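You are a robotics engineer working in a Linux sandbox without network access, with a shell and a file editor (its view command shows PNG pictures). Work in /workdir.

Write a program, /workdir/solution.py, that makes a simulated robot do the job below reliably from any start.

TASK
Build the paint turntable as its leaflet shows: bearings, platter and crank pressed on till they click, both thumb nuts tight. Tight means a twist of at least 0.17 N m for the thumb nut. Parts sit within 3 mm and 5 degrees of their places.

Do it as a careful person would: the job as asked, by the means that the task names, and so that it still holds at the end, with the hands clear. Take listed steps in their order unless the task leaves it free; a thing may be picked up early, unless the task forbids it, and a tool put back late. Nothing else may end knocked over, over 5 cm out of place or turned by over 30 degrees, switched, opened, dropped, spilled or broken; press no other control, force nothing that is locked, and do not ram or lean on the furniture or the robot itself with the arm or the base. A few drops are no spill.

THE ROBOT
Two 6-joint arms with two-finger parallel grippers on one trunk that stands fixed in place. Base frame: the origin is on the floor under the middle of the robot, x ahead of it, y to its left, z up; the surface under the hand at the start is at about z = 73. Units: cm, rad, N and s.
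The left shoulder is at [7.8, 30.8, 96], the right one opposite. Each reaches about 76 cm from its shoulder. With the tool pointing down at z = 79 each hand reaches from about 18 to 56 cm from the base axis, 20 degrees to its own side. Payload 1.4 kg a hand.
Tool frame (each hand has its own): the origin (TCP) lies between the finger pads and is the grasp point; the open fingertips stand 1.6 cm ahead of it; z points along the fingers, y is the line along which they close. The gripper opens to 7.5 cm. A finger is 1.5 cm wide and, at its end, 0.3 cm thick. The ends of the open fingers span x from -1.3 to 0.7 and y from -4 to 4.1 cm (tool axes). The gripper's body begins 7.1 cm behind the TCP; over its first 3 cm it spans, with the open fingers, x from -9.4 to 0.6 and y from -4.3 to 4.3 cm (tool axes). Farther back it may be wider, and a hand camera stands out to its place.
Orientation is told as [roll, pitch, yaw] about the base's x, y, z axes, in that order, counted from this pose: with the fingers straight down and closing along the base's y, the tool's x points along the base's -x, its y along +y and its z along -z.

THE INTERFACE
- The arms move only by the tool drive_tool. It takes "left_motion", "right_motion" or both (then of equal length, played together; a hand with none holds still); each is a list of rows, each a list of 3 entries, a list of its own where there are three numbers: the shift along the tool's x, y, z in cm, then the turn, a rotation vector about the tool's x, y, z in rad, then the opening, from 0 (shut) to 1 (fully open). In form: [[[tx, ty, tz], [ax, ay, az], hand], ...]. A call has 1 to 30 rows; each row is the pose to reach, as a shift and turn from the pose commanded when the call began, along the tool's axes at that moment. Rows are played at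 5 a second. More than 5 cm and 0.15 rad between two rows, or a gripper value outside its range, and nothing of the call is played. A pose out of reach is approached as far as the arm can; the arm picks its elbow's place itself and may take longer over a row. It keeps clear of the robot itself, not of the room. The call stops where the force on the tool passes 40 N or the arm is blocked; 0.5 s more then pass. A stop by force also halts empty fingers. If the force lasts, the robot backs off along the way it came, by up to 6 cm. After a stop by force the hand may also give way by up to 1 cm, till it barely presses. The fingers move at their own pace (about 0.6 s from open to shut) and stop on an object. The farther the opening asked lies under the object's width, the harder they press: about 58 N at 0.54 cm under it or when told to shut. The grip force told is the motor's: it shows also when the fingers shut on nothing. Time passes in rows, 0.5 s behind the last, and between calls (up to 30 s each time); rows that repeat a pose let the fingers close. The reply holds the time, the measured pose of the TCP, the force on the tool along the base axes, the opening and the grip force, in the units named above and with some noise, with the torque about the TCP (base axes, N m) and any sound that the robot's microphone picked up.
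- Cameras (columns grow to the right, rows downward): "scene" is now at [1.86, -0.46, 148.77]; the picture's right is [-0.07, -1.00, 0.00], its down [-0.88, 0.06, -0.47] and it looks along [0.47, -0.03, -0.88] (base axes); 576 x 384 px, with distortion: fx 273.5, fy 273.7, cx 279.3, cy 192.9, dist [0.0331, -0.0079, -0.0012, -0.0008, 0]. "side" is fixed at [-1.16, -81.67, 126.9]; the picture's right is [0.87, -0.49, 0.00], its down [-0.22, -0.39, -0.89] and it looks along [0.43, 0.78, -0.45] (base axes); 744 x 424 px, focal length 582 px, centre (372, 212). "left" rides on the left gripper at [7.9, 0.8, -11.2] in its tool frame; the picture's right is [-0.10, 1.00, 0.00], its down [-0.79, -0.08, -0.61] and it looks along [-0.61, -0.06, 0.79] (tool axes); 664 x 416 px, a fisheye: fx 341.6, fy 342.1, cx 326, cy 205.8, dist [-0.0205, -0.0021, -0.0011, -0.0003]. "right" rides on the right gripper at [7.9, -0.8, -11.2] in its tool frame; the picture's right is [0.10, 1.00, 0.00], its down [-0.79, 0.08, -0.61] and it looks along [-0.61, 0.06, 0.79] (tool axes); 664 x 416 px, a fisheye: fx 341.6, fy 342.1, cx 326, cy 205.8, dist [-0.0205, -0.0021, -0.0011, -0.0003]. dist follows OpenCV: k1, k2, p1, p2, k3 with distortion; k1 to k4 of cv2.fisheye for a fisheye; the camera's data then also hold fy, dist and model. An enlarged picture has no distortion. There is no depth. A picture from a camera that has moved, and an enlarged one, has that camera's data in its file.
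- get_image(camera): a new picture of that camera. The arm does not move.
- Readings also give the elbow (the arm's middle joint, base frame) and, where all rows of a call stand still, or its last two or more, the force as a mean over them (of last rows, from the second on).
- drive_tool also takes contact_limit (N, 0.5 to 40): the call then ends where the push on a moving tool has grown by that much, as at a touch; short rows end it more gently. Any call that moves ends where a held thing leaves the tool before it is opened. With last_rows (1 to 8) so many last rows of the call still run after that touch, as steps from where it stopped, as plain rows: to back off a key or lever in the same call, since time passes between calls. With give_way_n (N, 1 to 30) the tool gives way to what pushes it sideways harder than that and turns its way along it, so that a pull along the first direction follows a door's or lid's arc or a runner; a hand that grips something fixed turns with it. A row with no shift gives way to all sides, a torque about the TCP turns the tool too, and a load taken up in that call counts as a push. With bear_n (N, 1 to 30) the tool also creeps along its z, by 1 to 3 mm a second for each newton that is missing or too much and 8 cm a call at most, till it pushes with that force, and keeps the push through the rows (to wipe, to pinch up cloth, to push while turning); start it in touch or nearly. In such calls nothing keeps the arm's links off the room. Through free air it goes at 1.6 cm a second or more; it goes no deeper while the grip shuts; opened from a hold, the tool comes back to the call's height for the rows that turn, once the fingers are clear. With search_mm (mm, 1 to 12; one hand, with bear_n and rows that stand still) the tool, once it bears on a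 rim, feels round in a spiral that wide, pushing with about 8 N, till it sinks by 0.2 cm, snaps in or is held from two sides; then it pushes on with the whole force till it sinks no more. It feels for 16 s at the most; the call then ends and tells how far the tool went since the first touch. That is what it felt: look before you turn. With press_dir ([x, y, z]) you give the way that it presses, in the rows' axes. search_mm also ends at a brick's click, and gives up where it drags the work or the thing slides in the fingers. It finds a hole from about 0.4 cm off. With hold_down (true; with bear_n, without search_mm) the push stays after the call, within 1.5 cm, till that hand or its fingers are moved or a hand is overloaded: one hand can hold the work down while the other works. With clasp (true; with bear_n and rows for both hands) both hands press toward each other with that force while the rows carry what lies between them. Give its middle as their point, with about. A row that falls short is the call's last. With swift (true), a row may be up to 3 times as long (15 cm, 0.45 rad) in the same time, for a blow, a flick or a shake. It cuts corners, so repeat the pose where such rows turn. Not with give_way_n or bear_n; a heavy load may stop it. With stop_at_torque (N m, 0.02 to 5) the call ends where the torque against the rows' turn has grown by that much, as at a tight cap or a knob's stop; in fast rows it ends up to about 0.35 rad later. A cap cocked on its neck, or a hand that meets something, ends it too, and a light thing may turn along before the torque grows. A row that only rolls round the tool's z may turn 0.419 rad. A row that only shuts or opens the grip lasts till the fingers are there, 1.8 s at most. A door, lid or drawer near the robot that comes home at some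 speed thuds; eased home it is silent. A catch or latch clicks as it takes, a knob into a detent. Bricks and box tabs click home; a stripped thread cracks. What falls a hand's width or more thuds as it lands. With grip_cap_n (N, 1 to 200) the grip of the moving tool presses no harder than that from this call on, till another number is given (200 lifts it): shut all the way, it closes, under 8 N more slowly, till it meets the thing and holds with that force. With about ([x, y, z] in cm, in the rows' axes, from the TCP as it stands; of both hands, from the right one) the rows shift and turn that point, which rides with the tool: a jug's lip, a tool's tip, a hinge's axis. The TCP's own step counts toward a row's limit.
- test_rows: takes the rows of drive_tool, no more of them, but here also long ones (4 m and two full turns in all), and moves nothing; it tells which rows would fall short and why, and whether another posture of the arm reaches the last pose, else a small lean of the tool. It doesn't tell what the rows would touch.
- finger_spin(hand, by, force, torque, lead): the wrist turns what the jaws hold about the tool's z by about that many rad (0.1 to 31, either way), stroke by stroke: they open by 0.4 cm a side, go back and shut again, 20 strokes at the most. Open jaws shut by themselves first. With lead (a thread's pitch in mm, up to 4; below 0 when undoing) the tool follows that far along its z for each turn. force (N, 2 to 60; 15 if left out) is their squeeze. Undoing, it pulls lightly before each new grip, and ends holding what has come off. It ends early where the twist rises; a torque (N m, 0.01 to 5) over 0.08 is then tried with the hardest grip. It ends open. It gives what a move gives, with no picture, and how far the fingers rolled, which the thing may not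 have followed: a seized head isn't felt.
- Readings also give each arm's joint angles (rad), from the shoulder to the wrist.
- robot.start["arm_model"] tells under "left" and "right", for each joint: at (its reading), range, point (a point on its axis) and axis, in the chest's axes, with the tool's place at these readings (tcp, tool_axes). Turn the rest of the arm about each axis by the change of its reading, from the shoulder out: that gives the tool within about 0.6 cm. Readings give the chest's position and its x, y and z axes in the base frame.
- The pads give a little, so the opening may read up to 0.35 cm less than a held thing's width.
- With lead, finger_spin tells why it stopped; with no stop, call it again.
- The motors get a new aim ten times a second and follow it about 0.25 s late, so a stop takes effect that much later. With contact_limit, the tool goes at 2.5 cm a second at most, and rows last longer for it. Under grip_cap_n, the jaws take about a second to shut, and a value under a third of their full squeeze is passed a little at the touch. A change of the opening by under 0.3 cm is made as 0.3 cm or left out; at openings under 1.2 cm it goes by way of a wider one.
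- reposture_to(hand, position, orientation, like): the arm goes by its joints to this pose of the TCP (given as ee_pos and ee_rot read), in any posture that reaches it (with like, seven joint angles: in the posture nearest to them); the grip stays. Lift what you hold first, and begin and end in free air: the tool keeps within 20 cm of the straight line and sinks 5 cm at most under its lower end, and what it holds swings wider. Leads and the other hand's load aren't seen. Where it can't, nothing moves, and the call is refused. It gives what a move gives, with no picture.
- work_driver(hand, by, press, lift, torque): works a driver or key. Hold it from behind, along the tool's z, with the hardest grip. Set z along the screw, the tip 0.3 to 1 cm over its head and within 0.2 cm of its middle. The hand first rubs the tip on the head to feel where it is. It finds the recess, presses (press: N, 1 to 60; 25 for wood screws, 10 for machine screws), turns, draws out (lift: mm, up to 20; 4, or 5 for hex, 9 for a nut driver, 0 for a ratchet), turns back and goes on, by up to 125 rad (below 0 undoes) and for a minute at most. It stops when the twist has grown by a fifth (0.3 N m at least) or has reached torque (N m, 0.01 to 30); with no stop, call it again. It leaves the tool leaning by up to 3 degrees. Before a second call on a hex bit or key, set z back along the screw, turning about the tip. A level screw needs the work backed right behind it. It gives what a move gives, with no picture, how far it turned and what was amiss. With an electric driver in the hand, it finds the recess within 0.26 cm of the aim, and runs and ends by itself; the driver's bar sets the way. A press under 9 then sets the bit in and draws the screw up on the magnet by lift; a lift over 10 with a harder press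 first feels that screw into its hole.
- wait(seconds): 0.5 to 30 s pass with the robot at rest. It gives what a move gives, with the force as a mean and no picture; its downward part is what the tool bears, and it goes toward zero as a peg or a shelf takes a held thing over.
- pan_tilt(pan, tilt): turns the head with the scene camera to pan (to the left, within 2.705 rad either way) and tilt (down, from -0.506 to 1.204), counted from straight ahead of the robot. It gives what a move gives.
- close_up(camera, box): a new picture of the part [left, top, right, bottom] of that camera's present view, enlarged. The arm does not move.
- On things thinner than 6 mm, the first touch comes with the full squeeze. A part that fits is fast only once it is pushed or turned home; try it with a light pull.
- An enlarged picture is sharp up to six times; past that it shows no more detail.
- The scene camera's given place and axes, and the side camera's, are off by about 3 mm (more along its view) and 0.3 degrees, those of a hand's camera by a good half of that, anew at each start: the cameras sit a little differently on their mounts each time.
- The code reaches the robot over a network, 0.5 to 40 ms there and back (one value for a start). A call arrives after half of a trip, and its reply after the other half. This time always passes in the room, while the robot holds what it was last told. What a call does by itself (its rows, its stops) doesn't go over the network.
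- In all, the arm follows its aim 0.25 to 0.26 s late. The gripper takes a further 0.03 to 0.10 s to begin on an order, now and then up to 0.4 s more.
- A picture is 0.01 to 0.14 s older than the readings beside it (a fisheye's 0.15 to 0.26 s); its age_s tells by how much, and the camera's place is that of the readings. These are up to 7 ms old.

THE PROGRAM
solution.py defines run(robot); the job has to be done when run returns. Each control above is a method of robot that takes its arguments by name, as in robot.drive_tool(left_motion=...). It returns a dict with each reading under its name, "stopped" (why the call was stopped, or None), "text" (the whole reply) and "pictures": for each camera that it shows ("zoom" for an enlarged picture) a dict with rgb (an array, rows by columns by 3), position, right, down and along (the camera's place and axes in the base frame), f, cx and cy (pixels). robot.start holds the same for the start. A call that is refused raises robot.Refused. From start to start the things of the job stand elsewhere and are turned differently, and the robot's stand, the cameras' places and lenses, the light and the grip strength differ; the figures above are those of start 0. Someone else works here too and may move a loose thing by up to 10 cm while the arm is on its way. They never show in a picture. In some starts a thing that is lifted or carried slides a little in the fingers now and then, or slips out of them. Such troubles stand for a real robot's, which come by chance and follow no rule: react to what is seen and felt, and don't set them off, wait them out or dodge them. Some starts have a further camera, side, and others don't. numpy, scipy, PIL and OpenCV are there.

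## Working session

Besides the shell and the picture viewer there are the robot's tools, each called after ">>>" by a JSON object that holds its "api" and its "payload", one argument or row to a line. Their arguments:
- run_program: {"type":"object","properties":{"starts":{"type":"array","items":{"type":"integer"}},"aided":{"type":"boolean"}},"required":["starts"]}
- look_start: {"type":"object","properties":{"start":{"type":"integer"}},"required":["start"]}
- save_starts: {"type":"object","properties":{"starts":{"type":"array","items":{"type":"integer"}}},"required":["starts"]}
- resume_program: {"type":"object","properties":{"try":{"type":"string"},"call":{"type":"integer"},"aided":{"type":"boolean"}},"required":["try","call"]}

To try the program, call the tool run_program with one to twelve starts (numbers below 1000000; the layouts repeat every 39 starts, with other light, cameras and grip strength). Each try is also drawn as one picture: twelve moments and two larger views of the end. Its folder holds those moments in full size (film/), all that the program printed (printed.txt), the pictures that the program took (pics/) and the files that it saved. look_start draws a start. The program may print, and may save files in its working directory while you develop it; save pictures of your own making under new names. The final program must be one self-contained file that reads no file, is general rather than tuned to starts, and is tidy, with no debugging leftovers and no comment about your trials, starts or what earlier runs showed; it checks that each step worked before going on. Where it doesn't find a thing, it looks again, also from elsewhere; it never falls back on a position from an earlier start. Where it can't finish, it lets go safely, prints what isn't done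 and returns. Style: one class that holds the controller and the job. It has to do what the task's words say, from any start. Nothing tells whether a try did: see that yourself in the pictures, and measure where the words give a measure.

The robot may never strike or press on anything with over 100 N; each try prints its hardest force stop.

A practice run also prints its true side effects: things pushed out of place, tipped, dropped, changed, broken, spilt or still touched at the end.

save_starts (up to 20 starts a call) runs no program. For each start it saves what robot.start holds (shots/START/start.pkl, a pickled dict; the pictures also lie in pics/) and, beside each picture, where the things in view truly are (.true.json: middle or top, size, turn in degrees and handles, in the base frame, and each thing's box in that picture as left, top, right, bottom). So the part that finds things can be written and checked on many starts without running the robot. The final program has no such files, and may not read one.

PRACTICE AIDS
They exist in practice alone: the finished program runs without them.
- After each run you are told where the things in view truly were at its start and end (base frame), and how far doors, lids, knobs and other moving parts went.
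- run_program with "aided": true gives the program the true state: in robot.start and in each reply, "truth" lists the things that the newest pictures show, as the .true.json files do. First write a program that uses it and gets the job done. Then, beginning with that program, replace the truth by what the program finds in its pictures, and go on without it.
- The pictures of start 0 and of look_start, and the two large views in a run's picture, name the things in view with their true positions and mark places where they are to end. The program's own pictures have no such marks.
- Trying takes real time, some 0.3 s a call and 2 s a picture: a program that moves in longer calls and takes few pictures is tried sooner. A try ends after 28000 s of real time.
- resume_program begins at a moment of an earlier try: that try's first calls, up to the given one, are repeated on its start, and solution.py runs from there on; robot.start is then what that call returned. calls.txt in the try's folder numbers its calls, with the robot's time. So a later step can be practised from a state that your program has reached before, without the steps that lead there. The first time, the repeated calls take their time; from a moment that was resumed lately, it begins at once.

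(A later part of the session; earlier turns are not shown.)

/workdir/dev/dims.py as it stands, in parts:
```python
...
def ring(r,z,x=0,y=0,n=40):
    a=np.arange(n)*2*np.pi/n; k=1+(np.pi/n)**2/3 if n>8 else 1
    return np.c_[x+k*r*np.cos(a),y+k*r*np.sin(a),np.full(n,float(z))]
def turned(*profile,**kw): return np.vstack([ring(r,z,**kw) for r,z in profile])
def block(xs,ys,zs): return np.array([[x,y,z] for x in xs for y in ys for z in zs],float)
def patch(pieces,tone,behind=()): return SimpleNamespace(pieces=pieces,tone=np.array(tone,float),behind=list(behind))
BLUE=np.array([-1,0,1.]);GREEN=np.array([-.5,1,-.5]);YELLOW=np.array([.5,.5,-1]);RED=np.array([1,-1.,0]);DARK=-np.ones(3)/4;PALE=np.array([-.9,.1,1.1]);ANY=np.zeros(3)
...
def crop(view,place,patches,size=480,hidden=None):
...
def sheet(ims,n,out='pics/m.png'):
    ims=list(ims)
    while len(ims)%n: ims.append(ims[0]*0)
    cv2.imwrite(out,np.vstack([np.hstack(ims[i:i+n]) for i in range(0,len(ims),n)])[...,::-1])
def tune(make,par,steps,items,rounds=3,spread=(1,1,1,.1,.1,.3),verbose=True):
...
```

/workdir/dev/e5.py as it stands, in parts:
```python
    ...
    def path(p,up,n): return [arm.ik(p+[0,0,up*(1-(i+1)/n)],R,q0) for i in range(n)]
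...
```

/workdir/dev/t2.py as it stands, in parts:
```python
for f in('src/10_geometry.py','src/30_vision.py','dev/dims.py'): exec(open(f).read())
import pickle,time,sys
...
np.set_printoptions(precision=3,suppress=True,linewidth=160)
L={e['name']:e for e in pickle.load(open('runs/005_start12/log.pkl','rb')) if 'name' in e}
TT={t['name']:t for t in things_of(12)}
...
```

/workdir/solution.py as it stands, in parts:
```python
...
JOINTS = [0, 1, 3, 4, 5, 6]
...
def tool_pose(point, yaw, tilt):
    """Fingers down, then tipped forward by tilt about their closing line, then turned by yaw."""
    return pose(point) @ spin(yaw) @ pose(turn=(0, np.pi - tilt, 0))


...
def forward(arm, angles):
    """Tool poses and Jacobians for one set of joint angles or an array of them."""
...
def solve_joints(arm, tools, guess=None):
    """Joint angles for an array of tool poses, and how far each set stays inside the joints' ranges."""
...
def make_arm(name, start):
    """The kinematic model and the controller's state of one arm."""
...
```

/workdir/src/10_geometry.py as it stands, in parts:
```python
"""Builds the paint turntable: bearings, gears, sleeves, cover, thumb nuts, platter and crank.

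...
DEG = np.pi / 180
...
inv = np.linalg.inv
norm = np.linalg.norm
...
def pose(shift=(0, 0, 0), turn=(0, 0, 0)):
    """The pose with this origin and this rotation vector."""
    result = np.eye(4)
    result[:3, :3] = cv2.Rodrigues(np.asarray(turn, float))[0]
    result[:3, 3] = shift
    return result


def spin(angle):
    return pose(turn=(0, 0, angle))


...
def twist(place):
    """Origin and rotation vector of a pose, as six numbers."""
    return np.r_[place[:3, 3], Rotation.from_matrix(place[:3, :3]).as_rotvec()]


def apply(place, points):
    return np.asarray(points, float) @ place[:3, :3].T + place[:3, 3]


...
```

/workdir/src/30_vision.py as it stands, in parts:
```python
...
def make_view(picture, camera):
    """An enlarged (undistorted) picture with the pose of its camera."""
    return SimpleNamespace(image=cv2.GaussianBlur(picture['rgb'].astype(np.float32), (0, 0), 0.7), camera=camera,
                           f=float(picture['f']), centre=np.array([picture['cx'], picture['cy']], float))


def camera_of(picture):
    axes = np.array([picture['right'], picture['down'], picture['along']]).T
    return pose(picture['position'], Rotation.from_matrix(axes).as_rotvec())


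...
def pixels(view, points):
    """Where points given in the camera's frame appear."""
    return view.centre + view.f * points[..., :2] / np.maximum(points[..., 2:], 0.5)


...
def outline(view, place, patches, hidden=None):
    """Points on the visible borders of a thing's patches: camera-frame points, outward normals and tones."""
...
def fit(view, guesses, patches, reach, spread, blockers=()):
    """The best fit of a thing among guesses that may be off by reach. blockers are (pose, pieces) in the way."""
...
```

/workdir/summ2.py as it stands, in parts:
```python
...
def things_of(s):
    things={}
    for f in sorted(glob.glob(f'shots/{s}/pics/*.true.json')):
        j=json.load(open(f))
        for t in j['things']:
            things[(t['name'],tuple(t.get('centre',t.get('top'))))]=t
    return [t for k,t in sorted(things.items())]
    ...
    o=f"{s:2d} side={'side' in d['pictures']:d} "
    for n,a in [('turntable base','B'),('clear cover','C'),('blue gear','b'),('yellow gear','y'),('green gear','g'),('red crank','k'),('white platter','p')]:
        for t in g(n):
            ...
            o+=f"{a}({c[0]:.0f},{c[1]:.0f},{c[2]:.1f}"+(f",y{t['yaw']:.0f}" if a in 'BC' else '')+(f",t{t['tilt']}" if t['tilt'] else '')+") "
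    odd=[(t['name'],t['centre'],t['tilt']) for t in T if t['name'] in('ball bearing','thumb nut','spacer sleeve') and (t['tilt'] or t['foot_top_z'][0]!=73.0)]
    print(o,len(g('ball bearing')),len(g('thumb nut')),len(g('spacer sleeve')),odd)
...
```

View /workdir/pics/m.png

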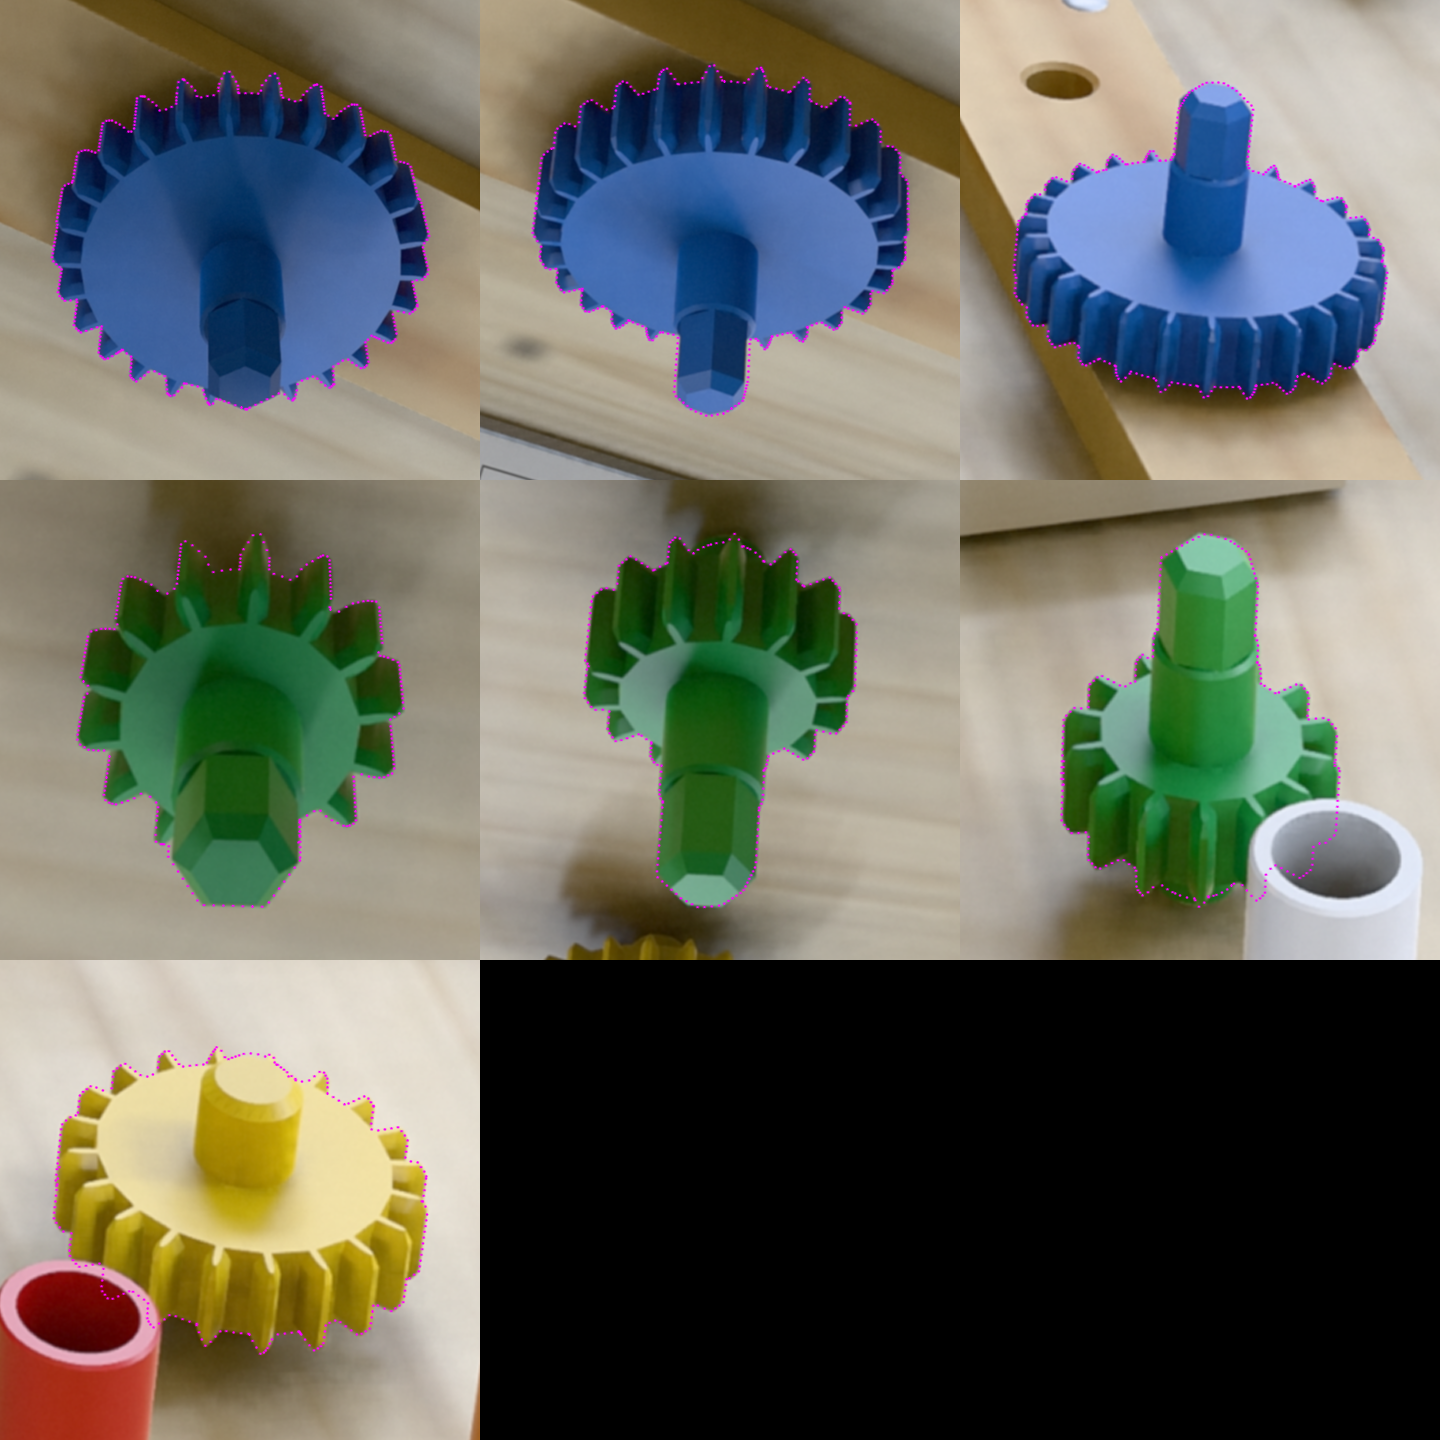

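```bash
cd /workdir
cat > dev/t3.py <<'E'
for f in('src/10_geometry.py','src/30_vision.py','dev/dims.py'): exec(open(f).read())
import pickle,time,sys
sys.path.insert(0,'.')
from summ2 import things_of
np.set_printoptions(precision=3,suppress=True,linewidth=160)
L={e['name']:e for e in pickle.load(open('runs/005_start12/log.pkl','rb')) if 'name' in e}
TT=things_of(12)
def nearest(v,name):
    c=[t for t in TT if t['name']==name]
    return min(c,key=lambda t:norm(pixels(v,apply(inv(v.camera),t['centre']))-np.array(v.image.shape[1::-1])/2))
def bearing(p,e=None):
    return [patch([ring(p['ro'],p['z'])],RED),patch([ring(p['ri'],p['z'])],-RED),patch([turned((1.3-p['c'],0),(1.3,p['c']),(1.3,.8-p['c']),(1.3-p['c'],.8))],ANY)]
def nut(p,e=None):
    return [patch([turned((p['r']-p['c'],1.4),(p['r'],1.4-p['c']),(p['r'],p['z']+p['c']),(p['r']-p['c'],p['z'])),turned((p['rc'],0),(p['rc'],p['z']))],YELLOW),patch([ring(p['rh'],1.4)],ANY)]
def sleeve(p,e=None):
    return [patch([turned((p['r']-p['c'],0),(p['r'],p['c']),(p['r'],2-p['c']),(p['r']-p['c'],2))],DARK)]
def platter(p,e=None):
    return [patch([ring(p['ro'],2.1)],DARK),patch([ring(p['ri'],2.1)],-DARK),patch([turned((2.8-p['c'],2.1),(2.8,2.1-p['c']),(2.8,p['z']+p['c']),(2.8-p['c'],p['z'])),turned((p['rh'],0),(p['rh'],p['z']))],PALE)]
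def crank(p,e=None):
    c=p['c']
    red=[turned((1-c,0),(1,c),(1,p['hh']-c),(1-c,p['hh'])),np.vstack([block((.5,p['L']),(-p['w']+c,p['w']-c),(p['a0'],p['a1'])),block((.5,p['L']),(-p['w'],p['w']),(p['a0']+c,p['a1']-c))])]
    blk=[turned((p['r'],p['a1']),(p['r'],3-p['ch']),(p['r']-p['ch'],3),x=p['d'])]
    return [patch(red,RED,blk),patch(blk,DARK,red)]
def cover(p,e=None): return [patch([block((-p['L'],p['L']),(-p['W'],p['W']),(0,p['H']))],BLUE)]
jobs={'ball bearing':(bearing,dict(ro=1.13,ri=.68,z=.78,c=.05),dict(ro=.02,ri=.02,z=.03,c=.03),['side_ball_bearing'],.8),
'thumb nut':(nut,dict(r=1.2,c=.05,z=.4,rc=.8,rh=.41),dict(c=.03,z=.06,rc=.06,rh=.03),['thumb_nut_0z','thumb_nut_1z','side_thumb_nut'],1.4),
'spacer sleeve':(sleeve,dict(r=.8,c=.05),dict(r=.02,c=.03),['side_spacer_sleeve','spacer_sleeve_1z'],2),
'white platter':(platter,dict(ro=2.5,ri=2.4,c=.1,z=1.2,rh=1.),dict(ro=.02,ri=.02,c=.04,z=.08,rh=.06),['white_platter_0z','white_platter_1z','side_white_platter'],2.1),
'red crank':(crank,dict(c=.06,hh=1.6,L=3.5,w=.7,a0=0,a1=.7,r=.7,ch=.15,d=2.8),dict(c=.04,hh=.08,L=.08,w=.06,a0=.06,a1=.08,r=.04,ch=.06,d=.08),['red_crank_0z','red_crank_1z','side_red_crank'],3),
'clear cover':(cover,dict(L=10.65,W=1.6,H=.8),dict(W=.02,H=.04),['clear_cover_0z','clear_cover_1z','side_clear_cover'],.8)}
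ims=[]
for name,(make,par,steps,pics,H) in jobs.items():
    items=[]
    for p in pics:
        v=make_view(L[p]['pic'],camera_of(L[p]['pic'])); t=nearest(v,name)
        g=[pose(t['centre'])@spin(t['yaw']*DEG)@pose((0,0,-H/2))]
        if 'crank' in name: g=[pose(t['centre'])@spin(y*DEG)@pose(turn=(np.pi/2,0,0))@spin(-.1)@pose((-1.25,0,-1.5)) for y in range(0,360,10)]
        r=fit(v,g,make(par),2.5,[1,1,1,.05,.05,.1]); print(p,twist(r.place),r.score,t['centre'],t['yaw'])
        items.append([v,r.place,None])
    par=tune(make,par,steps,items,3)
    for v,pl,e in items: print(twist(pl),pl[2,:3]); ims.append(crop(v,pl,make(par),360))
sheet(ims,4)
E
time python dev/t3.py
```

```text
side_ball_bearing [20.972 -1.86  72.75  -0.004 -0.008 -2.149] 0.5413572813980609 [21.2, -2.5, 73.4] -124.0
0.674 {'ro': 1.11, 'ri': 0.72, 'z': 0.78, 'c': 0.08}
0.675 {'ro': 1.1, 'ri': 0.72, 'z': 0.78, 'c': 0.08}
0.682 {'ro': 1.105, 'ri': 0.72, 'z': 0.787, 'c': 0.073}
[21.017 -2.542 73.149 -0.001  0.002 -2.215] [-0.    -0.002  1.   ]
thumb_nut_0z [ 44.223 -16.503  72.654  -0.008  -0.066   1.505] 0.4707898670918331 [43.5, -17.4, 73.7] 87.0
thumb_nut_1z [ 44.35  -16.386  73.896  -0.01   -0.077   1.492] 0.5259475426779009 [43.5, -17.4, 73.7] 87.0
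side_thumb_nut [ 43.341 -17.193  73.018   0.009  -0.013   1.538] 0.5640452651072315 [43.5, -17.4, 73.7] 87.0
0.537 {'r': 1.2, 'c': 0.05, 'z': 0.34, 'rc': 0.74, 'rh': 0.41}
0.55 {'r': 1.2, 'c': 0.08, 'z': 0.34, 'rc': 0.74, 'rh': 0.41}
0.55 {'r': 1.2, 'c': 0.08, 'z': 0.34, 'rc': 0.74, 'rh': 0.41}
[ 44.266 -16.491  72.641  -0.025  -0.09    1.612] [ 0.039 -0.074  0.997]
[ 44.469 -16.341  73.84   -0.029  -0.101   1.622] [ 0.043 -0.083  0.996]
[ 43.398 -16.985  72.896   0.018  -0.029   1.526] [ 0.031 -0.006  1.   ]
side_spacer_sleeve [59.249  5.267 72.947  0.008  0.    -0.516] 0.7185066708687683 [59.4, 4.9, 74.0] -28.0
spacer_sleeve_1z [59.989  6.396 74.279  0.033 -0.001 -0.403] 0.6526803406720408 [59.4, 4.9, 74.0] -28.0
0.73 {'r': 0.78, 'c': 0.05}
0.73 {'r': 0.78, 'c': 0.05}
0.73 {'r': 0.78, 'c': 0.05}
[58.737  3.956 73.627 -0.027  0.004 -0.578] [ 0.004 -0.027  1.   ]
[59.812  6.255 74.44   0.058 -0.021 -0.428] [0.008 0.061 0.998]
white_platter_0z [47.184  8.956 72.778 -0.093  0.028  2.344] 0.6116812913885726 [46.8, 10.8, 74.0] 134.0
white_platter_1z [47.487  8.984 74.132 -0.098  0.027  2.332] 0.5693798393995959 [46.8, 10.8, 74.0] 134.0
side_white_platter [47.056 13.048 72.044  0.002 -0.002  2.347] 0.44545758413059633 [46.8, 10.8, 74.0] 134.0
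0.627 {'ro': 2.5, 'ri': 2.4, 'c': -0.02, 'z': 1.2, 'rh': 1.0}
0.637 {'ro': 2.49, 'ri': 2.39, 'c': -0.02, 'z': 1.2, 'rh': 1.0}
0.642 {'ro': 2.485, 'ri': 2.39, 'c': -0.02, 'z': 1.22, 'rh': 1.0}
[47.118  9.007 72.892 -0.087  0.026  2.346] [-0.071 -0.007  0.997]
[47.39   9.044 74.202 -0.096  0.026  2.316] [-0.078 -0.012  0.997]
[46.959 12.616 72.247  0.001  0.001  2.398] [0.    0.001 1.   ]
red_crank_0z [47.763  2.662 74.001 -0.2    2.181  2.211] 0.375874937250027 [46.1, 2.3, 73.9] -174.0
red_crank_1z [47.989  2.962 74.751 -0.228  2.103  2.162] 0.38956632001525565 [46.1, 2.3, 73.9] -174.0
side_red_crank [47.415  1.517 73.765 -0.169  2.255  2.177] 0.43258426721746296 [46.1, 2.3, 73.9] -174.0
0.523 {'c': 0.06, 'hh': 1.6, 'L': 3.42, 'w': 0.64, 'a0': 0, 'a1': 0.78, 'r': 0.62, 'ch': 0.21, 'd': 2.8}
0.566 {'c': 0.08, 'hh': 1.6, 'L': 3.46, 'w': 0.64, 'a0': 0.03, 'a1': 0.82, 'r': 0.64, 'ch': 0.18, 'd': 2.8}
0.582 {'c': 0.06, 'hh': 1.6, 'L': 3.46, 'w': 0.64, 'a0': 0.03, 'a1': 0.8, 'r': 0.63, 'ch': 0.18, 'd': 2.8}
[47.579  2.487 74.256 -0.214  2.151  2.275] [-0.101  0.994  0.051]
[47.708  2.672 75.012 -0.225  2.146  2.28 ] [-0.105  0.993  0.055]
[47.268  0.886 74.085  0.198 -2.193 -2.202] [-0.07   0.998  0.   ]
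clear_cover_0z [26.623 -8.506 73.862  0.033  0.035 -1.572] 0.5584462238962803 [26.9, -8.5, 74.6] -89.0
clear_cover_1z [26.889 -8.5   75.034  0.058  0.036 -1.566] 0.5015860065476675 [26.9, -8.5, 74.6] -89.0
side_clear_cover [26.693 -8.504 74.059  0.013  0.008 -1.556] 0.5826210843167947 [26.9, -8.5, 74.6] -89.0
0.555 {'L': 10.65, 'W': 1.62, 'H': 0.8}
0.551 {'L': 10.65, 'W': 1.62, 'H': 0.78}
0.555 {'L': 10.65, 'W': 1.625, 'H': 0.8}
[26.703 -8.495 73.61   0.032  0.04  -1.571] [-0.046 -0.005  0.999]
[26.968 -8.495 74.943  0.051  0.047 -1.564] [-0.062  0.003  0.998]
[26.723 -8.491 73.343  0.021  0.01  -1.556] [-0.019  0.007  1.   ]
real	0m6.295s
user	0m6.124s
sys	0m0.178s
```

View /workdir/pics/m.png

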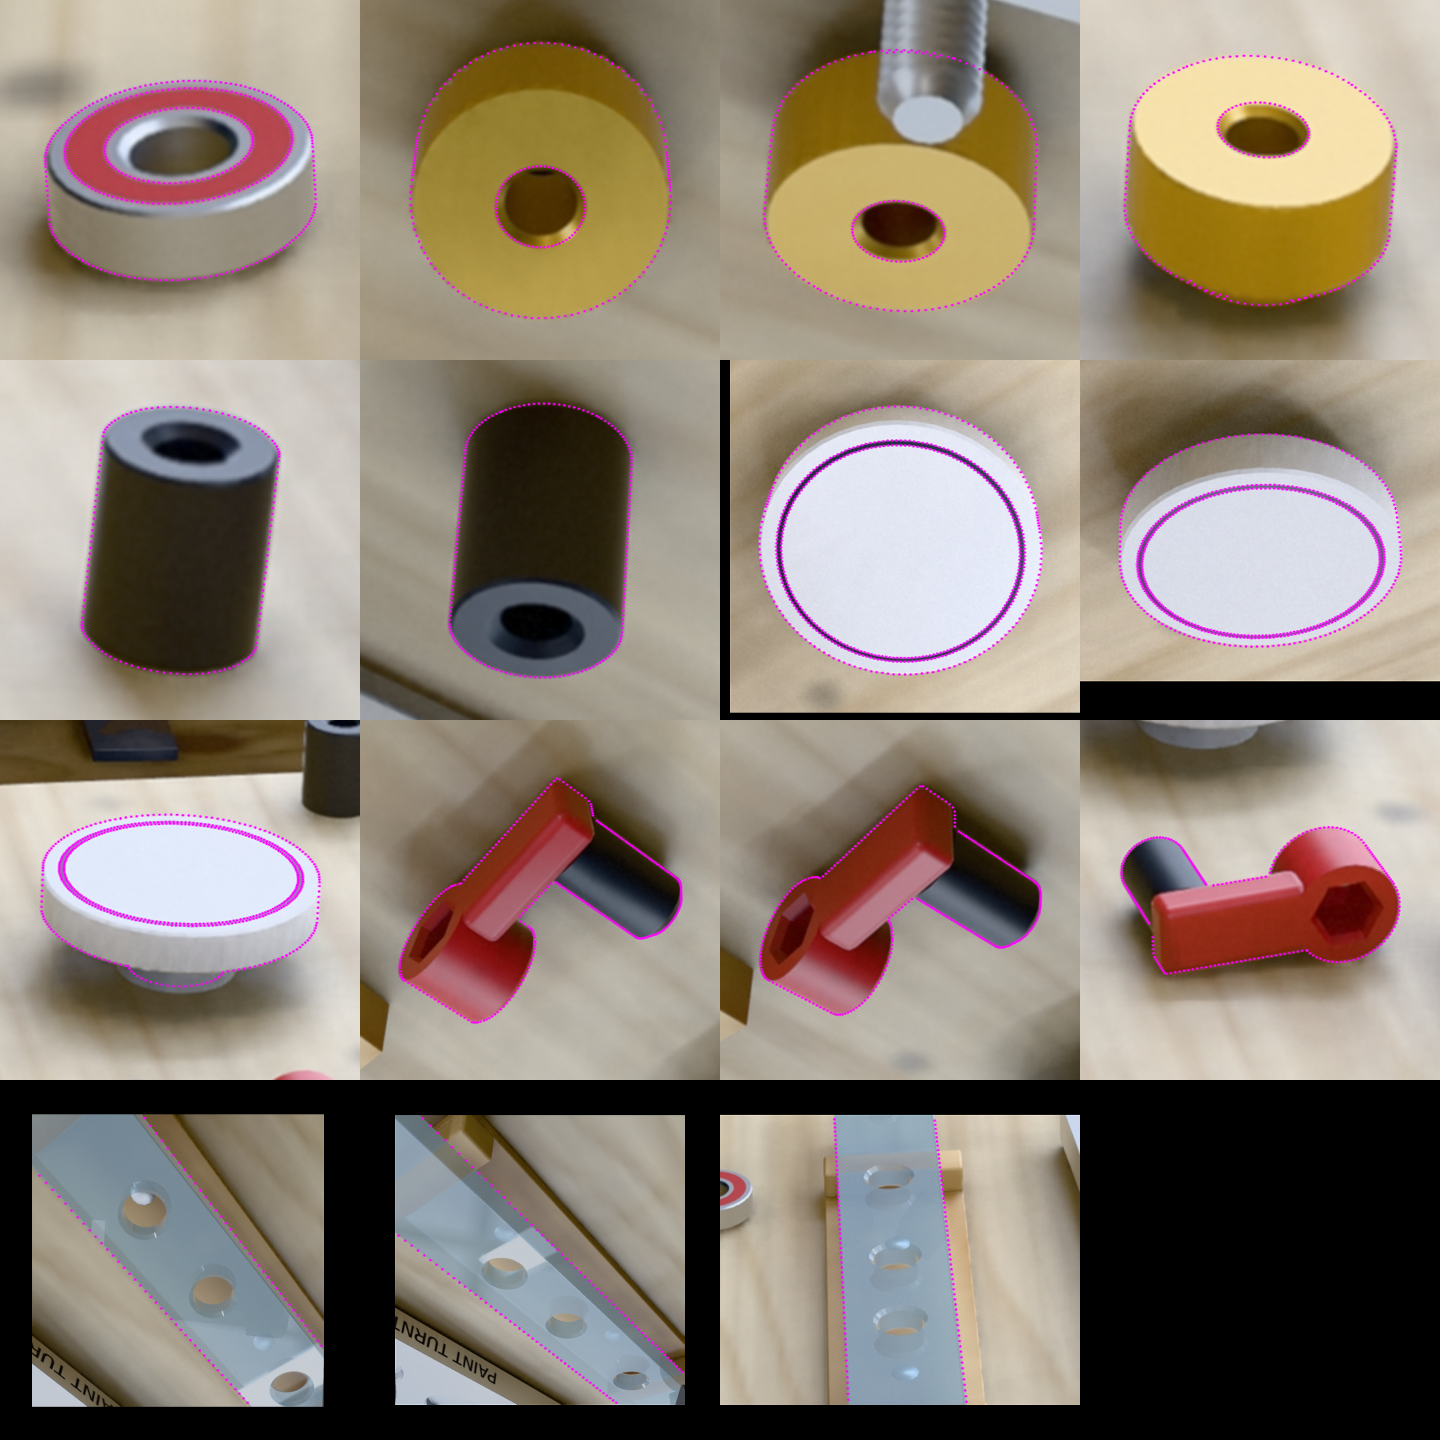

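```bash
cd /workdir; df -h . | tail -1; ls runs/012_start0/pics | head -8; cat runs/012_start0/pics/$(ls runs/012_start0/pics | grep json | head -1)
cat > src/20_shapes.py <<'E'
# ---------------------------------------------------------------- shapes

def ring(radius, z, x=0.0, corners=40):
    angles = np.arange(corners) * 2 * np.pi / corners
    return np.c_[x + radius * np.cos(angles), radius * np.sin(angles), np.full(corners, float(z))]


def turned(*profile, x=0.0, corners=40):
    """A convex solid of revolution from (radius, height) pairs."""
    return np.vstack([ring(radius, z, x, corners) for radius, z in profile])


def block(xs, ys, zs):
    return np.array([[x, y, z] for x in xs for y in ys for z in zs], float)


def skin(pieces, spacing):
    """Points spread over the faces of convex pieces."""
    points = []
    for piece in pieces:
        for triangle in piece[ConvexHull(piece).simplices]:
            count = int(norm(triangle - np.roll(triangle, 1, 0), axis=1).max() / spacing) + 1
            shares = np.array([[i, j, count - i - j] for i in range(count + 1) for j in range(count + 1 - i)])
            points.append(shares @ triangle / count)
    points = np.vstack(pieces + points)
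    return points[np.unique(np.round(points / spacing), axis=0, return_index=True)[1]]


def patch(pieces, tone, behind=()):
    """An area of one colour: its pieces, the tone that is higher inside than outside, and pieces that may hide it."""
    return SimpleNamespace(pieces=pieces, tone=tone, behind=list(behind))


BLUE, GREEN, YELLOW = np.array([-1, 0, 1.0]), np.array([-0.5, 1, -0.5]), np.array([0.5, 0.5, -1])
RED, DARK, PALE, ANY = np.array([1, -1.0, 0]), np.full(3, -0.25), np.array([-0.9, 0.1, 1.1]), np.zeros(3)

FINGER = [np.array([[x, y, z] for x, ys, z in corners for y in ys]) for corners in (
    [(0.62, (0, 0.2), 1.6), (-0.58, (0, 0.2), 1.6), (0.57, (0, 0.68), -1.2), (-3.7, (0, 0.6), -1.2)],
    [(0.57, (0, 0.68), -1.2), (-3.7, (0, 0.6), -1.2), (0.5, (0.19, 2.2), -5.1), (-5, (0.05, 1.0), -2.3),
     (-5, (0.19, 2.2), -5.1)],
    [(-5, (0.05, 1.0), -2.3), (-9.9, (0.15, 2.0), -4.1), (-9.9, (0.2, 2.4), -7), (0.5, (0.2, 2.4), -7),
     (0.5, (0.19, 2.2), -5.1)])]
PALM = [block((-10, 0.7), (-4.3, 4.3), (-8.6, -5.9)), turned((3.1, -8.6), (3.1, -20), x=-4.4, corners=12)]
CAMERA = [block((7.3, 10.3), (-2, 2), (-13.8, -10.8)), block((-1, 8), (-1.3, 1.3), (-12.9, -12))]
MOUNTS = {'left': pose((7.894, 0.773, -11.312), np.array([-28.43, -31.37, 91.74]) * DEG),
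          'right': pose((7.902, -0.768, -11.215), np.array([-30.56, -27.72, 81.08]) * DEG)}
FINGER_SKIN = np.vstack([skin(FINGER[:1], 0.5), skin(FINGER[1:], 1.0)])
BODY_SKIN = skin(PALM + CAMERA, 1.5)


def fingers(width):
    return [(piece + [0, width / 2, 0]) * [1, side, 1] for piece in FINGER for side in (1, -1)]


def hand_points(width):
    finger = FINGER_SKIN + [0, width / 2, 0]
    return np.vstack([finger, finger * [1, -1, 1], BODY_SKIN])

E
cat > src/50_control.py <<'E'
class Builder:
    """Controls both arms and carries out the job."""

    def __init__(self, robot):
        self.robot = robot
        self.arms = [make_arm(name, robot.start) for name in ('right', 'left')]
        for arm in self.arms:
            arm.mount = MOUNTS[arm.name]
        self.take_readings(robot.start)

    # ------------------------------------------------------------ moving

    def take_readings(self, reply):
        self.reply = reply
        for arm in self.arms:
            turn = Rotation.from_euler('xyz', reply[arm.name + '_ee_rot']) * Rotation.from_rotvec((0, np.pi, 0))
            tool = pose(reply[arm.name + '_ee_pos'], turn.as_rotvec())
            arm.read = solve_joints(arm, tool, np.array(reply[arm.name + '_joint angles'])[JOINTS])[0][0]
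            arm.width = reply[arm.name + '_grip_width']

    def tool_of(self, arm):
        """Where the tool truly is, by the readings and the calibration."""
        return forward(arm, arm.read + arm.offset)[0]

    def play(self, arm, aims, opening=None, **options):
        """Commands the joint angles of each row in turn. Returns whether all rows were played."""
        if opening is not None:
            arm.opening = float(np.clip(opening, 0, 7.5))
        for first in range(0, len(aims), 30):
            chunk = np.array(aims[first:first + 30])
            steps = [twist(step) for step in inv(forward(arm, arm.aim)[0]) @ forward(arm, chunk)[0]]
            rows = [[step[:3].tolist(), step[3:].tolist(), arm.opening / 7.5] for step in steps]
            self.take_readings(self.robot.drive_tool(**{arm.name + '_motion': rows}, **options))
            if self.reply['stopped'] or 'out of reach' in self.reply['text']:
                arm.aim = arm.read.copy()
                return False
            arm.aim = chunk[-1]
        return True

    def paced(self, arm, path, speed=20.0):
        """Rows along a path of joint angles, easing in and out, with the tool no faster than speed."""
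        path = np.array(path)
        tools = forward(arm, path)[0]
        shifts = norm(np.diff(tools[:, :3, 3], axis=0), axis=1)
        turns = Rotation.from_matrix(tools[1:, :3, :3] @ tools[:-1, :3, :3].transpose(0, 2, 1)).magnitude()
        cost = np.max([shifts / (0.2 * speed), turns / 0.125, np.abs(np.diff(path, axis=0)).max(1) / 0.2], 0)
        cost = np.r_[0, np.cumsum(cost + 1e-9)]
        count = int(cost[-1] + 1) + (1 if cost[-1] > 1.5 else 0)
        steps = np.minimum(1, np.minimum(np.arange(1, count + 1), np.arange(count, 0, -1)) / 2)
        marks = np.cumsum(steps) / steps.sum() * cost[-1]
        return list(np.array([np.interp(marks, cost, joint) for joint in path.T]).T)

E
cat > dev/e8.py <<'E'
import pickle
def run(robot):
    b=Builder(robot); st=robot.start; rec=dict(start={k:v for k,v in st.items() if k!='pictures'},tiles=[],views=[])
    def enc(p):
        p=dict(p); p['png']=cv2.imencode('.png',p.pop('rgb'))[1]; return p
    def goto(a,q):
        if not b.play(a,b.paced(a,np.linspace(a.aim,q,20))): print('short',b.reply['text'][-200:])
    park=np.array([-1.35,.05,1.8,1.15,np.pi/2,0])
    for a in b.arms: goto(a,park)
    robot.pan_tilt(pan=-.12,tilt=1.04)
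    pic=robot.get_image(camera='scene')['pictures']['scene']; rec['scene']=enc(pic)
    cx,cy=int(pic['cx']),int(pic['cy'])
    for j in (0,1):
        for i in (0,1,2):
            l=cx-210+i*135; t=cy-97+j*94
            rec['tiles'].append(enc(robot.close_up(camera='scene',box=[l,t,l+150,t+100])['pictures']['zoom']))
    B=[t for t in st['truth'] if t['name']=='turntable base'][0]; c=np.r_[B['centre'][:2],74.4]
    for a in b.arms:
        az=np.arctan2(*(c-a.points[0])[1::-1]); ray=np.array([-np.sin(.35),0,np.cos(.35)])
        for yaw,t0 in((-.8,.15),(0,.6),(.8,.15),(0,0)):
            C=[(d,t,k) for d in(25,29,34,40,48) for t in(0,.15,.3,.45,.6,.75) for k in(1,.6,.3)]
            T=[tool_pose(c,az+yaw*k,t)@pose(-a.mount[:3,3]-d*ray) for d,t,k in C]
            q,room=solve_joints(a,T); cost=np.array([d/10+2*abs(t-t0)-2*k for d,t,k in C])+100*(room<.1)+100*np.array([apply(t,hand_points(7.5))[:,2].min()<81.5 for t in T])
            k=cost.argmin()
            if cost[k]>50: print('none'); continue
            goto(a,q[k]); b.play(a,[a.aim])
            p=robot.close_up(camera=a.name,box=[130,0,520,390])['pictures']['zoom']
            rec['views'].append((a.name,a.read.copy(),a.width,C[k],enc(p)))
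        p=robot.close_up(camera=a.name,box=[196,60,456,320])['pictures']['zoom']; rec['views'].append((a.name,a.read.copy(),a.width,'open',enc(p)))
        b.play(a,[a.aim]*4,opening=2.0)
        p=robot.close_up(camera=a.name,box=[226,100,426,300])['pictures']['zoom']; rec['views'].append((a.name,a.read.copy(),a.width,'half',enc(p)))
        goto(a,park)
    pickle.dump(rec,open('rec.pkl','wb'))
E
cat src/10* src/20* src/30* src/50* dev/e8.py > solution.py; python -c "exec(open('solution.py').read()); print(len(FINGER_SKIN),len(BODY_SKIN))"
```

```text
/dev/vda        252G  2.6G   79G   4% /
000_left.json
000_left.png
000_right.json
000_right.png
000_scene.json
000_scene.png
000_side.json
000_side.png
{"position": [21.18, 42.78, 109.34], "right": [0.0872, 0.9962, 0.0037], "down": [0.7945, -0.0717, 0.6029], "along": [0.6009, -0.0497, -0.7978], "f": 341.6, "cx": 326.0, "cy": 205.8, "fy": 342.1, "dist": [-0.0205, -0.0021, -0.0011, -0.0003], "model": "fisheye", "age_s": 0.213}249 311
```

>>> {"api": "run_program", "payload": {
  "starts": [1,21],
  "aided": true
}}

```text
start 1: the program ran to its end; ended at 54 s after 42 calls; force stops 0; side effects: none; picture: runs/015_start1/film.png
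truly, at the start (base frame, cm): turntable base middle [57.8, -7.4, 75.8], turned -98.0 degrees; blue gear middle [67.0, -9.0, 76.0], turned -90.0 degrees; yellow gear middle [63.1, 11.8, 74.7], turned 141.0 degrees; green gear middle [48.1, -23.2, 75.3], turned 145.0 degrees; spacer sleeve middle [70.4, 10.1, 74.0], turned -75.0 degrees; spacer sleeve middle [40.0, 5.0, 74.0], turned -110.0 degrees; clear cover middle [42.0, -9.3, 74.6], turned -90.0 degrees; ball bearing middle [39.2, 14.1, 73.4], turned 11.0 degrees; ball bearing middle [35.9, -7.6, 73.4], turned -3.0 degrees; ball bearing middle [48.2, 0.1, 73.4], turned 171.0 degrees; thumb nut middle [39.4, -32.7, 73.7], turned -126.0 degrees; thumb nut middle [45.1, -29.0, 73.7], turned 30.0 degrees; white platter middle [47.9, 10.9, 74.0], turned 174.0 degrees; red crank middle [48.1, -12.1, 73.9], turned 65.0 degrees; blue pipe middle [46.5, -38.5, 78.1], turned 90.0 degrees; white pipe middle [51.5, -38.5, 78.1], turned 90.0 degrees
truly, at the end (base frame, cm): turntable base middle [57.8, -7.4, 75.8], turned -98.0 degrees; blue gear middle [67.0, -9.0, 76.0], turned -90.0 degrees; yellow gear middle [63.1, 11.8, 74.7], turned 141.0 degrees; green gear middle [48.1, -23.2, 75.3], turned 145.0 degrees; spacer sleeve middle [70.4, 10.1, 74.0], turned -75.0 degrees; spacer sleeve middle [40.0, 5.0, 74.0], turned -110.0 degrees; clear cover middle [42.0, -9.3, 74.6], turned -90.0 degrees; ball bearing middle [39.2, 14.1, 73.4], turned 11.0 degrees; ball bearing middle [35.9, -7.6, 73.4], turned -3.0 degrees; ball bearing middle [48.2, 0.1, 73.4], turned 171.0 degrees; thumb nut middle [39.4, -32.7, 73.7], turned -126.0 degrees; thumb nut middle [45.1, -29.0, 73.7], turned 30.0 degrees; white platter middle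 [47.9, 10.9, 74.0], turned 174.0 degrees; red crank middle [48.1, -12.1, 73.9], turned 65.0 degrees; blue valve middle [43.2, -55.6, 76.2], turned -145.0 degrees; orange valve middle [43.0, -62.8, 76.2], turned -110.0 degrees

start 21: the program ran to its end; ended at 52 s after 42 calls; force stops 0; side effects: none; picture: runs/015_start21/film.png
truly, at the start (base frame, cm): turntable base middle [46.6, -5.8, 75.8], turned -107.0 degrees; blue gear middle [62.1, -35.5, 75.3], turned 152.0 degrees; yellow gear middle [51.6, -31.6, 74.7], turned -174.0 degrees; green gear middle [34.1, 5.1, 74.3], turned 48.0 degrees; spacer sleeve middle [36.9, -18.7, 74.0], turned -80.0 degrees; spacer sleeve middle [42.8, -28.7, 74.0], turned -48.0 degrees; clear cover middle [32.0, -9.3, 74.6], turned -90.0 degrees; ball bearing middle [37.4, -1.1, 73.4], turned -146.0 degrees; ball bearing middle [26.6, 7.1, 73.4], turned 79.0 degrees; ball bearing middle [57.8, 6.0, 73.4], turned -113.0 degrees; thumb nut middle [49.6, -22.1, 73.7], turned 50.0 degrees; thumb nut middle [29.5, -25.8, 73.7], turned 25.0 degrees; white platter middle [57.7, 15.2, 74.0], turned 104.0 degrees; red crank middle [36.9, -31.5, 73.9], turned -155.0 degrees; blue pipe middle [36.5, -38.5, 78.1], turned 90.0 degrees; white pipe middle [41.5, -38.5, 78.1], turned 90.0 degrees
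truly, at the end (base frame, cm): turntable base middle [46.6, -5.8, 75.8], turned -107.0 degrees; blue gear middle [62.1, -35.5, 75.3], turned 152.0 degrees; yellow gear middle [51.6, -31.6, 74.7], turned -174.0 degrees; green gear middle [34.1, 5.1, 74.3], turned 48.0 degrees; spacer sleeve middle [36.9, -18.7, 74.0], turned -80.0 degrees; spacer sleeve middle [42.8, -28.7, 74.0], turned -48.0 degrees; clear cover middle [32.0, -9.3, 74.6], turned -90.0 degrees; ball bearing middle [37.4, -1.1, 73.4], turned -146.0 degrees; ball bearing middle [26.6, 7.1, 73.4], turned 79.0 degrees; ball bearing middle [57.8, 6.0, 73.4], turned -113.0 degrees; thumb nut middle [49.6, -22.1, 73.7], turned 50.0 degrees; thumb nut middle [29.5, -25.8, 73.7], turned 25.0 degrees; white platter middle [57.7, 15.2, 74.0], turned 104.0 degrees; red crank middle [36.9, -31.5, 73.9], turned -155.0 degrees; blue valve middle [33.2, -55.6, 76.2], turned -145.0 degrees; orange valve middle [33.0, -62.8, 76.2], turned -110.0 degrees
```

```bash
cd /workdir; cat >> src/30_vision.py <<'E'

def mosaic(pictures):
    """Joins enlarged pictures from one resting camera into one view."""
    f = float(np.mean([picture['f'] for picture in pictures]))
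    sizes = [np.array(picture['rgb'].shape[1::-1]) for picture in pictures]
    centres = [np.array([picture['cx'], picture['cy']]) for picture in pictures]
    low = np.min([-centre * f / picture['f'] for centre, picture in zip(centres, pictures)], 0)
    high = np.max([(size - centre) * f / picture['f'] for size, centre, picture in zip(sizes, centres, pictures)], 0)
    size = tuple(int(extent) for extent in high - low)
    total = np.zeros(size[::-1] + (4,), np.float32)
    for centre, picture in zip(centres, pictures):
        rows, columns = (np.minimum(np.arange(n), np.arange(n)[::-1]) for n in picture['rgb'].shape[:2])
        weight = np.outer(rows, columns)[..., None].astype(np.float32)
        scale = f / picture['f']
        total += cv2.warpAffine(np.dstack([picture['rgb'] * weight, weight]), np.c_[scale * np.eye(2), -low - scale * centre], size)
    joined = {'rgb': total[..., :3] / np.maximum(total[..., 3:], 1e-3), 'f': f, 'cx': -low[0], 'cy': -low[1]}
    return make_view(joined, camera_of(pictures[0]))

E
cat > dev/load.py <<'E'
import glob,pickle,time,sys,os
for _f in sorted(glob.glob('/workdir/src/*.py')): exec(compile(open(_f).read(),_f,'exec')) if os.path.basename(_f)<'50' else None
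exec(compile(''.join(open(_f).read() for _f in sorted(glob.glob('/workdir/src/[5-9]*.py'))),'cls','exec'))
sys.path.insert(0,'/workdir')
from summ2 import things_of
np.set_printoptions(precision=2,suppress=True,linewidth=170)
def dec(p):
    p=dict(p); p['rgb']=cv2.imdecode(p['png'],1); return p
def rec_of(s): return pickle.load(open(sorted(glob.glob(f'/workdir/runs/01[5-9]_start{s}/rec.pkl'))[-1],'rb'))
def gam(im): return (255*(np.clip(im,0,255)/255)**.8).astype(np.uint8)
def dots(im,u,col=(255,0,255),r=10):
    for p in u:
        if np.abs(p).max()<5000: cv2.circle(im,tuple(np.round(p*16).astype(int)),r,col,-1,cv2.LINE_AA,4)
    return im
def crop(view,place,patches,size=360,hidden=None,text='',grow=1.3):
    u=pixels(view,outline(view,place,patches)[0])
    if len(u)==0: u=np.array([[0,0],view.image.shape[1::-1]])
    c=(u.min(0)+u.max(0))/2; s=(u.max(0)-u.min(0)).max()*grow+10; sc=size/s
    M=np.array([[sc,0,size/2-c[0]*sc],[0,sc,size/2-c[1]*sc]])
    im=cv2.warpAffine(gam(view.image),M,(size,size),flags=cv2.INTER_CUBIC)
    u=pixels(view,outline(view,place,patches,hidden)[0]); dots(im,u*sc+M[:,2],r=8)
    for i,t in enumerate(text.split('\n')): cv2.putText(im,t,(3,13+14*i),0,.42,(0,0,0),3);cv2.putText(im,t,(3,13+14*i),0,.42,(255,255,0),1)
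    return im
def sheet(ims,n,out='/workdir/pics/m.png'):
    ims=list(ims); H=max(i.shape[0] for i in ims);W=max(i.shape[1] for i in ims)
    ims=[np.pad(i,((0,H-i.shape[0]),(0,W-i.shape[1]),(0,0))) for i in ims]
    while len(ims)%n: ims.append(ims[0]*0)
    cv2.imwrite(out,np.vstack([np.hstack(ims[i:i+n]) for i in range(0,len(ims),n)])[...,::-1])
E
cat > dev/t4.py <<'E'
exec(open('/workdir/dev/load.py').read())
r=rec_of(1); T=[dec(p) for p in r['tiles']]
for p in T: print(p['f'],p['cx'],p['cy'],p['along'],p['position'])
v=mosaic(T); print(v.image.shape); sheet([v.image.astype(np.uint8)],1)
ims=[cv2.resize(dec(x[4])['rgb'],(280,280),interpolation=cv2.INTER_AREA) for s in(1,21) for x in rec_of(s)['views']]
print([x[3] for s in(1,21) for x in rec_of(s)['views']]); print([x[4]['f'] for x in r['views']])
sheet(ims,6,'pics/m2.png')
E
python dev/t4.py
```

```text
1092.2 802.6 375.2 [ 0.5  -0.06 -0.86] [  2.06  -0.79 149.  ]
1088.4 288.9 375.1 [ 0.5  -0.06 -0.86] [  2.06  -0.79 149.  ]
1092.2 -226.1 375.2 [ 0.5  -0.06 -0.86] [  2.06  -0.79 149.  ]
1091.4 802.4 14.9 [ 0.5  -0.06 -0.86] [  2.06  -0.79 149.  ]
1088.4 288.9 15.0 [ 0.5  -0.06 -0.86] [  2.06  -0.79 149.  ]
1090.5 -225.4 14.9 [ 0.5  -0.06 -0.86] [  2.06  -0.79 149.  ]
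(745, 1603, 3)
[(25, 0.45, 1), (25, 0.6, 1), (25, 0.45, 1), (25, 0.3, 1), 'open', 'half', (29, 0.6, 1), (25, 0.6, 1), (29, 0.75, 1), (25, 0.45, 1), 'open', 'half', (25, 0.15, 1), (25, 0.6, 1), (25, 0.15, 1), (25, 0.15, 1), 'open', 'half', (25, 0.3, 1), (25, 0.6, 1), (25, 0.3, 1), (25, 0.3, 1), 'open', 'half']
[429.8, 429.8, 429.8, 429.8, 768.4, 1060.0, 429.8, 429.8, 429.8, 429.8, 768.4, 1060.0]
```

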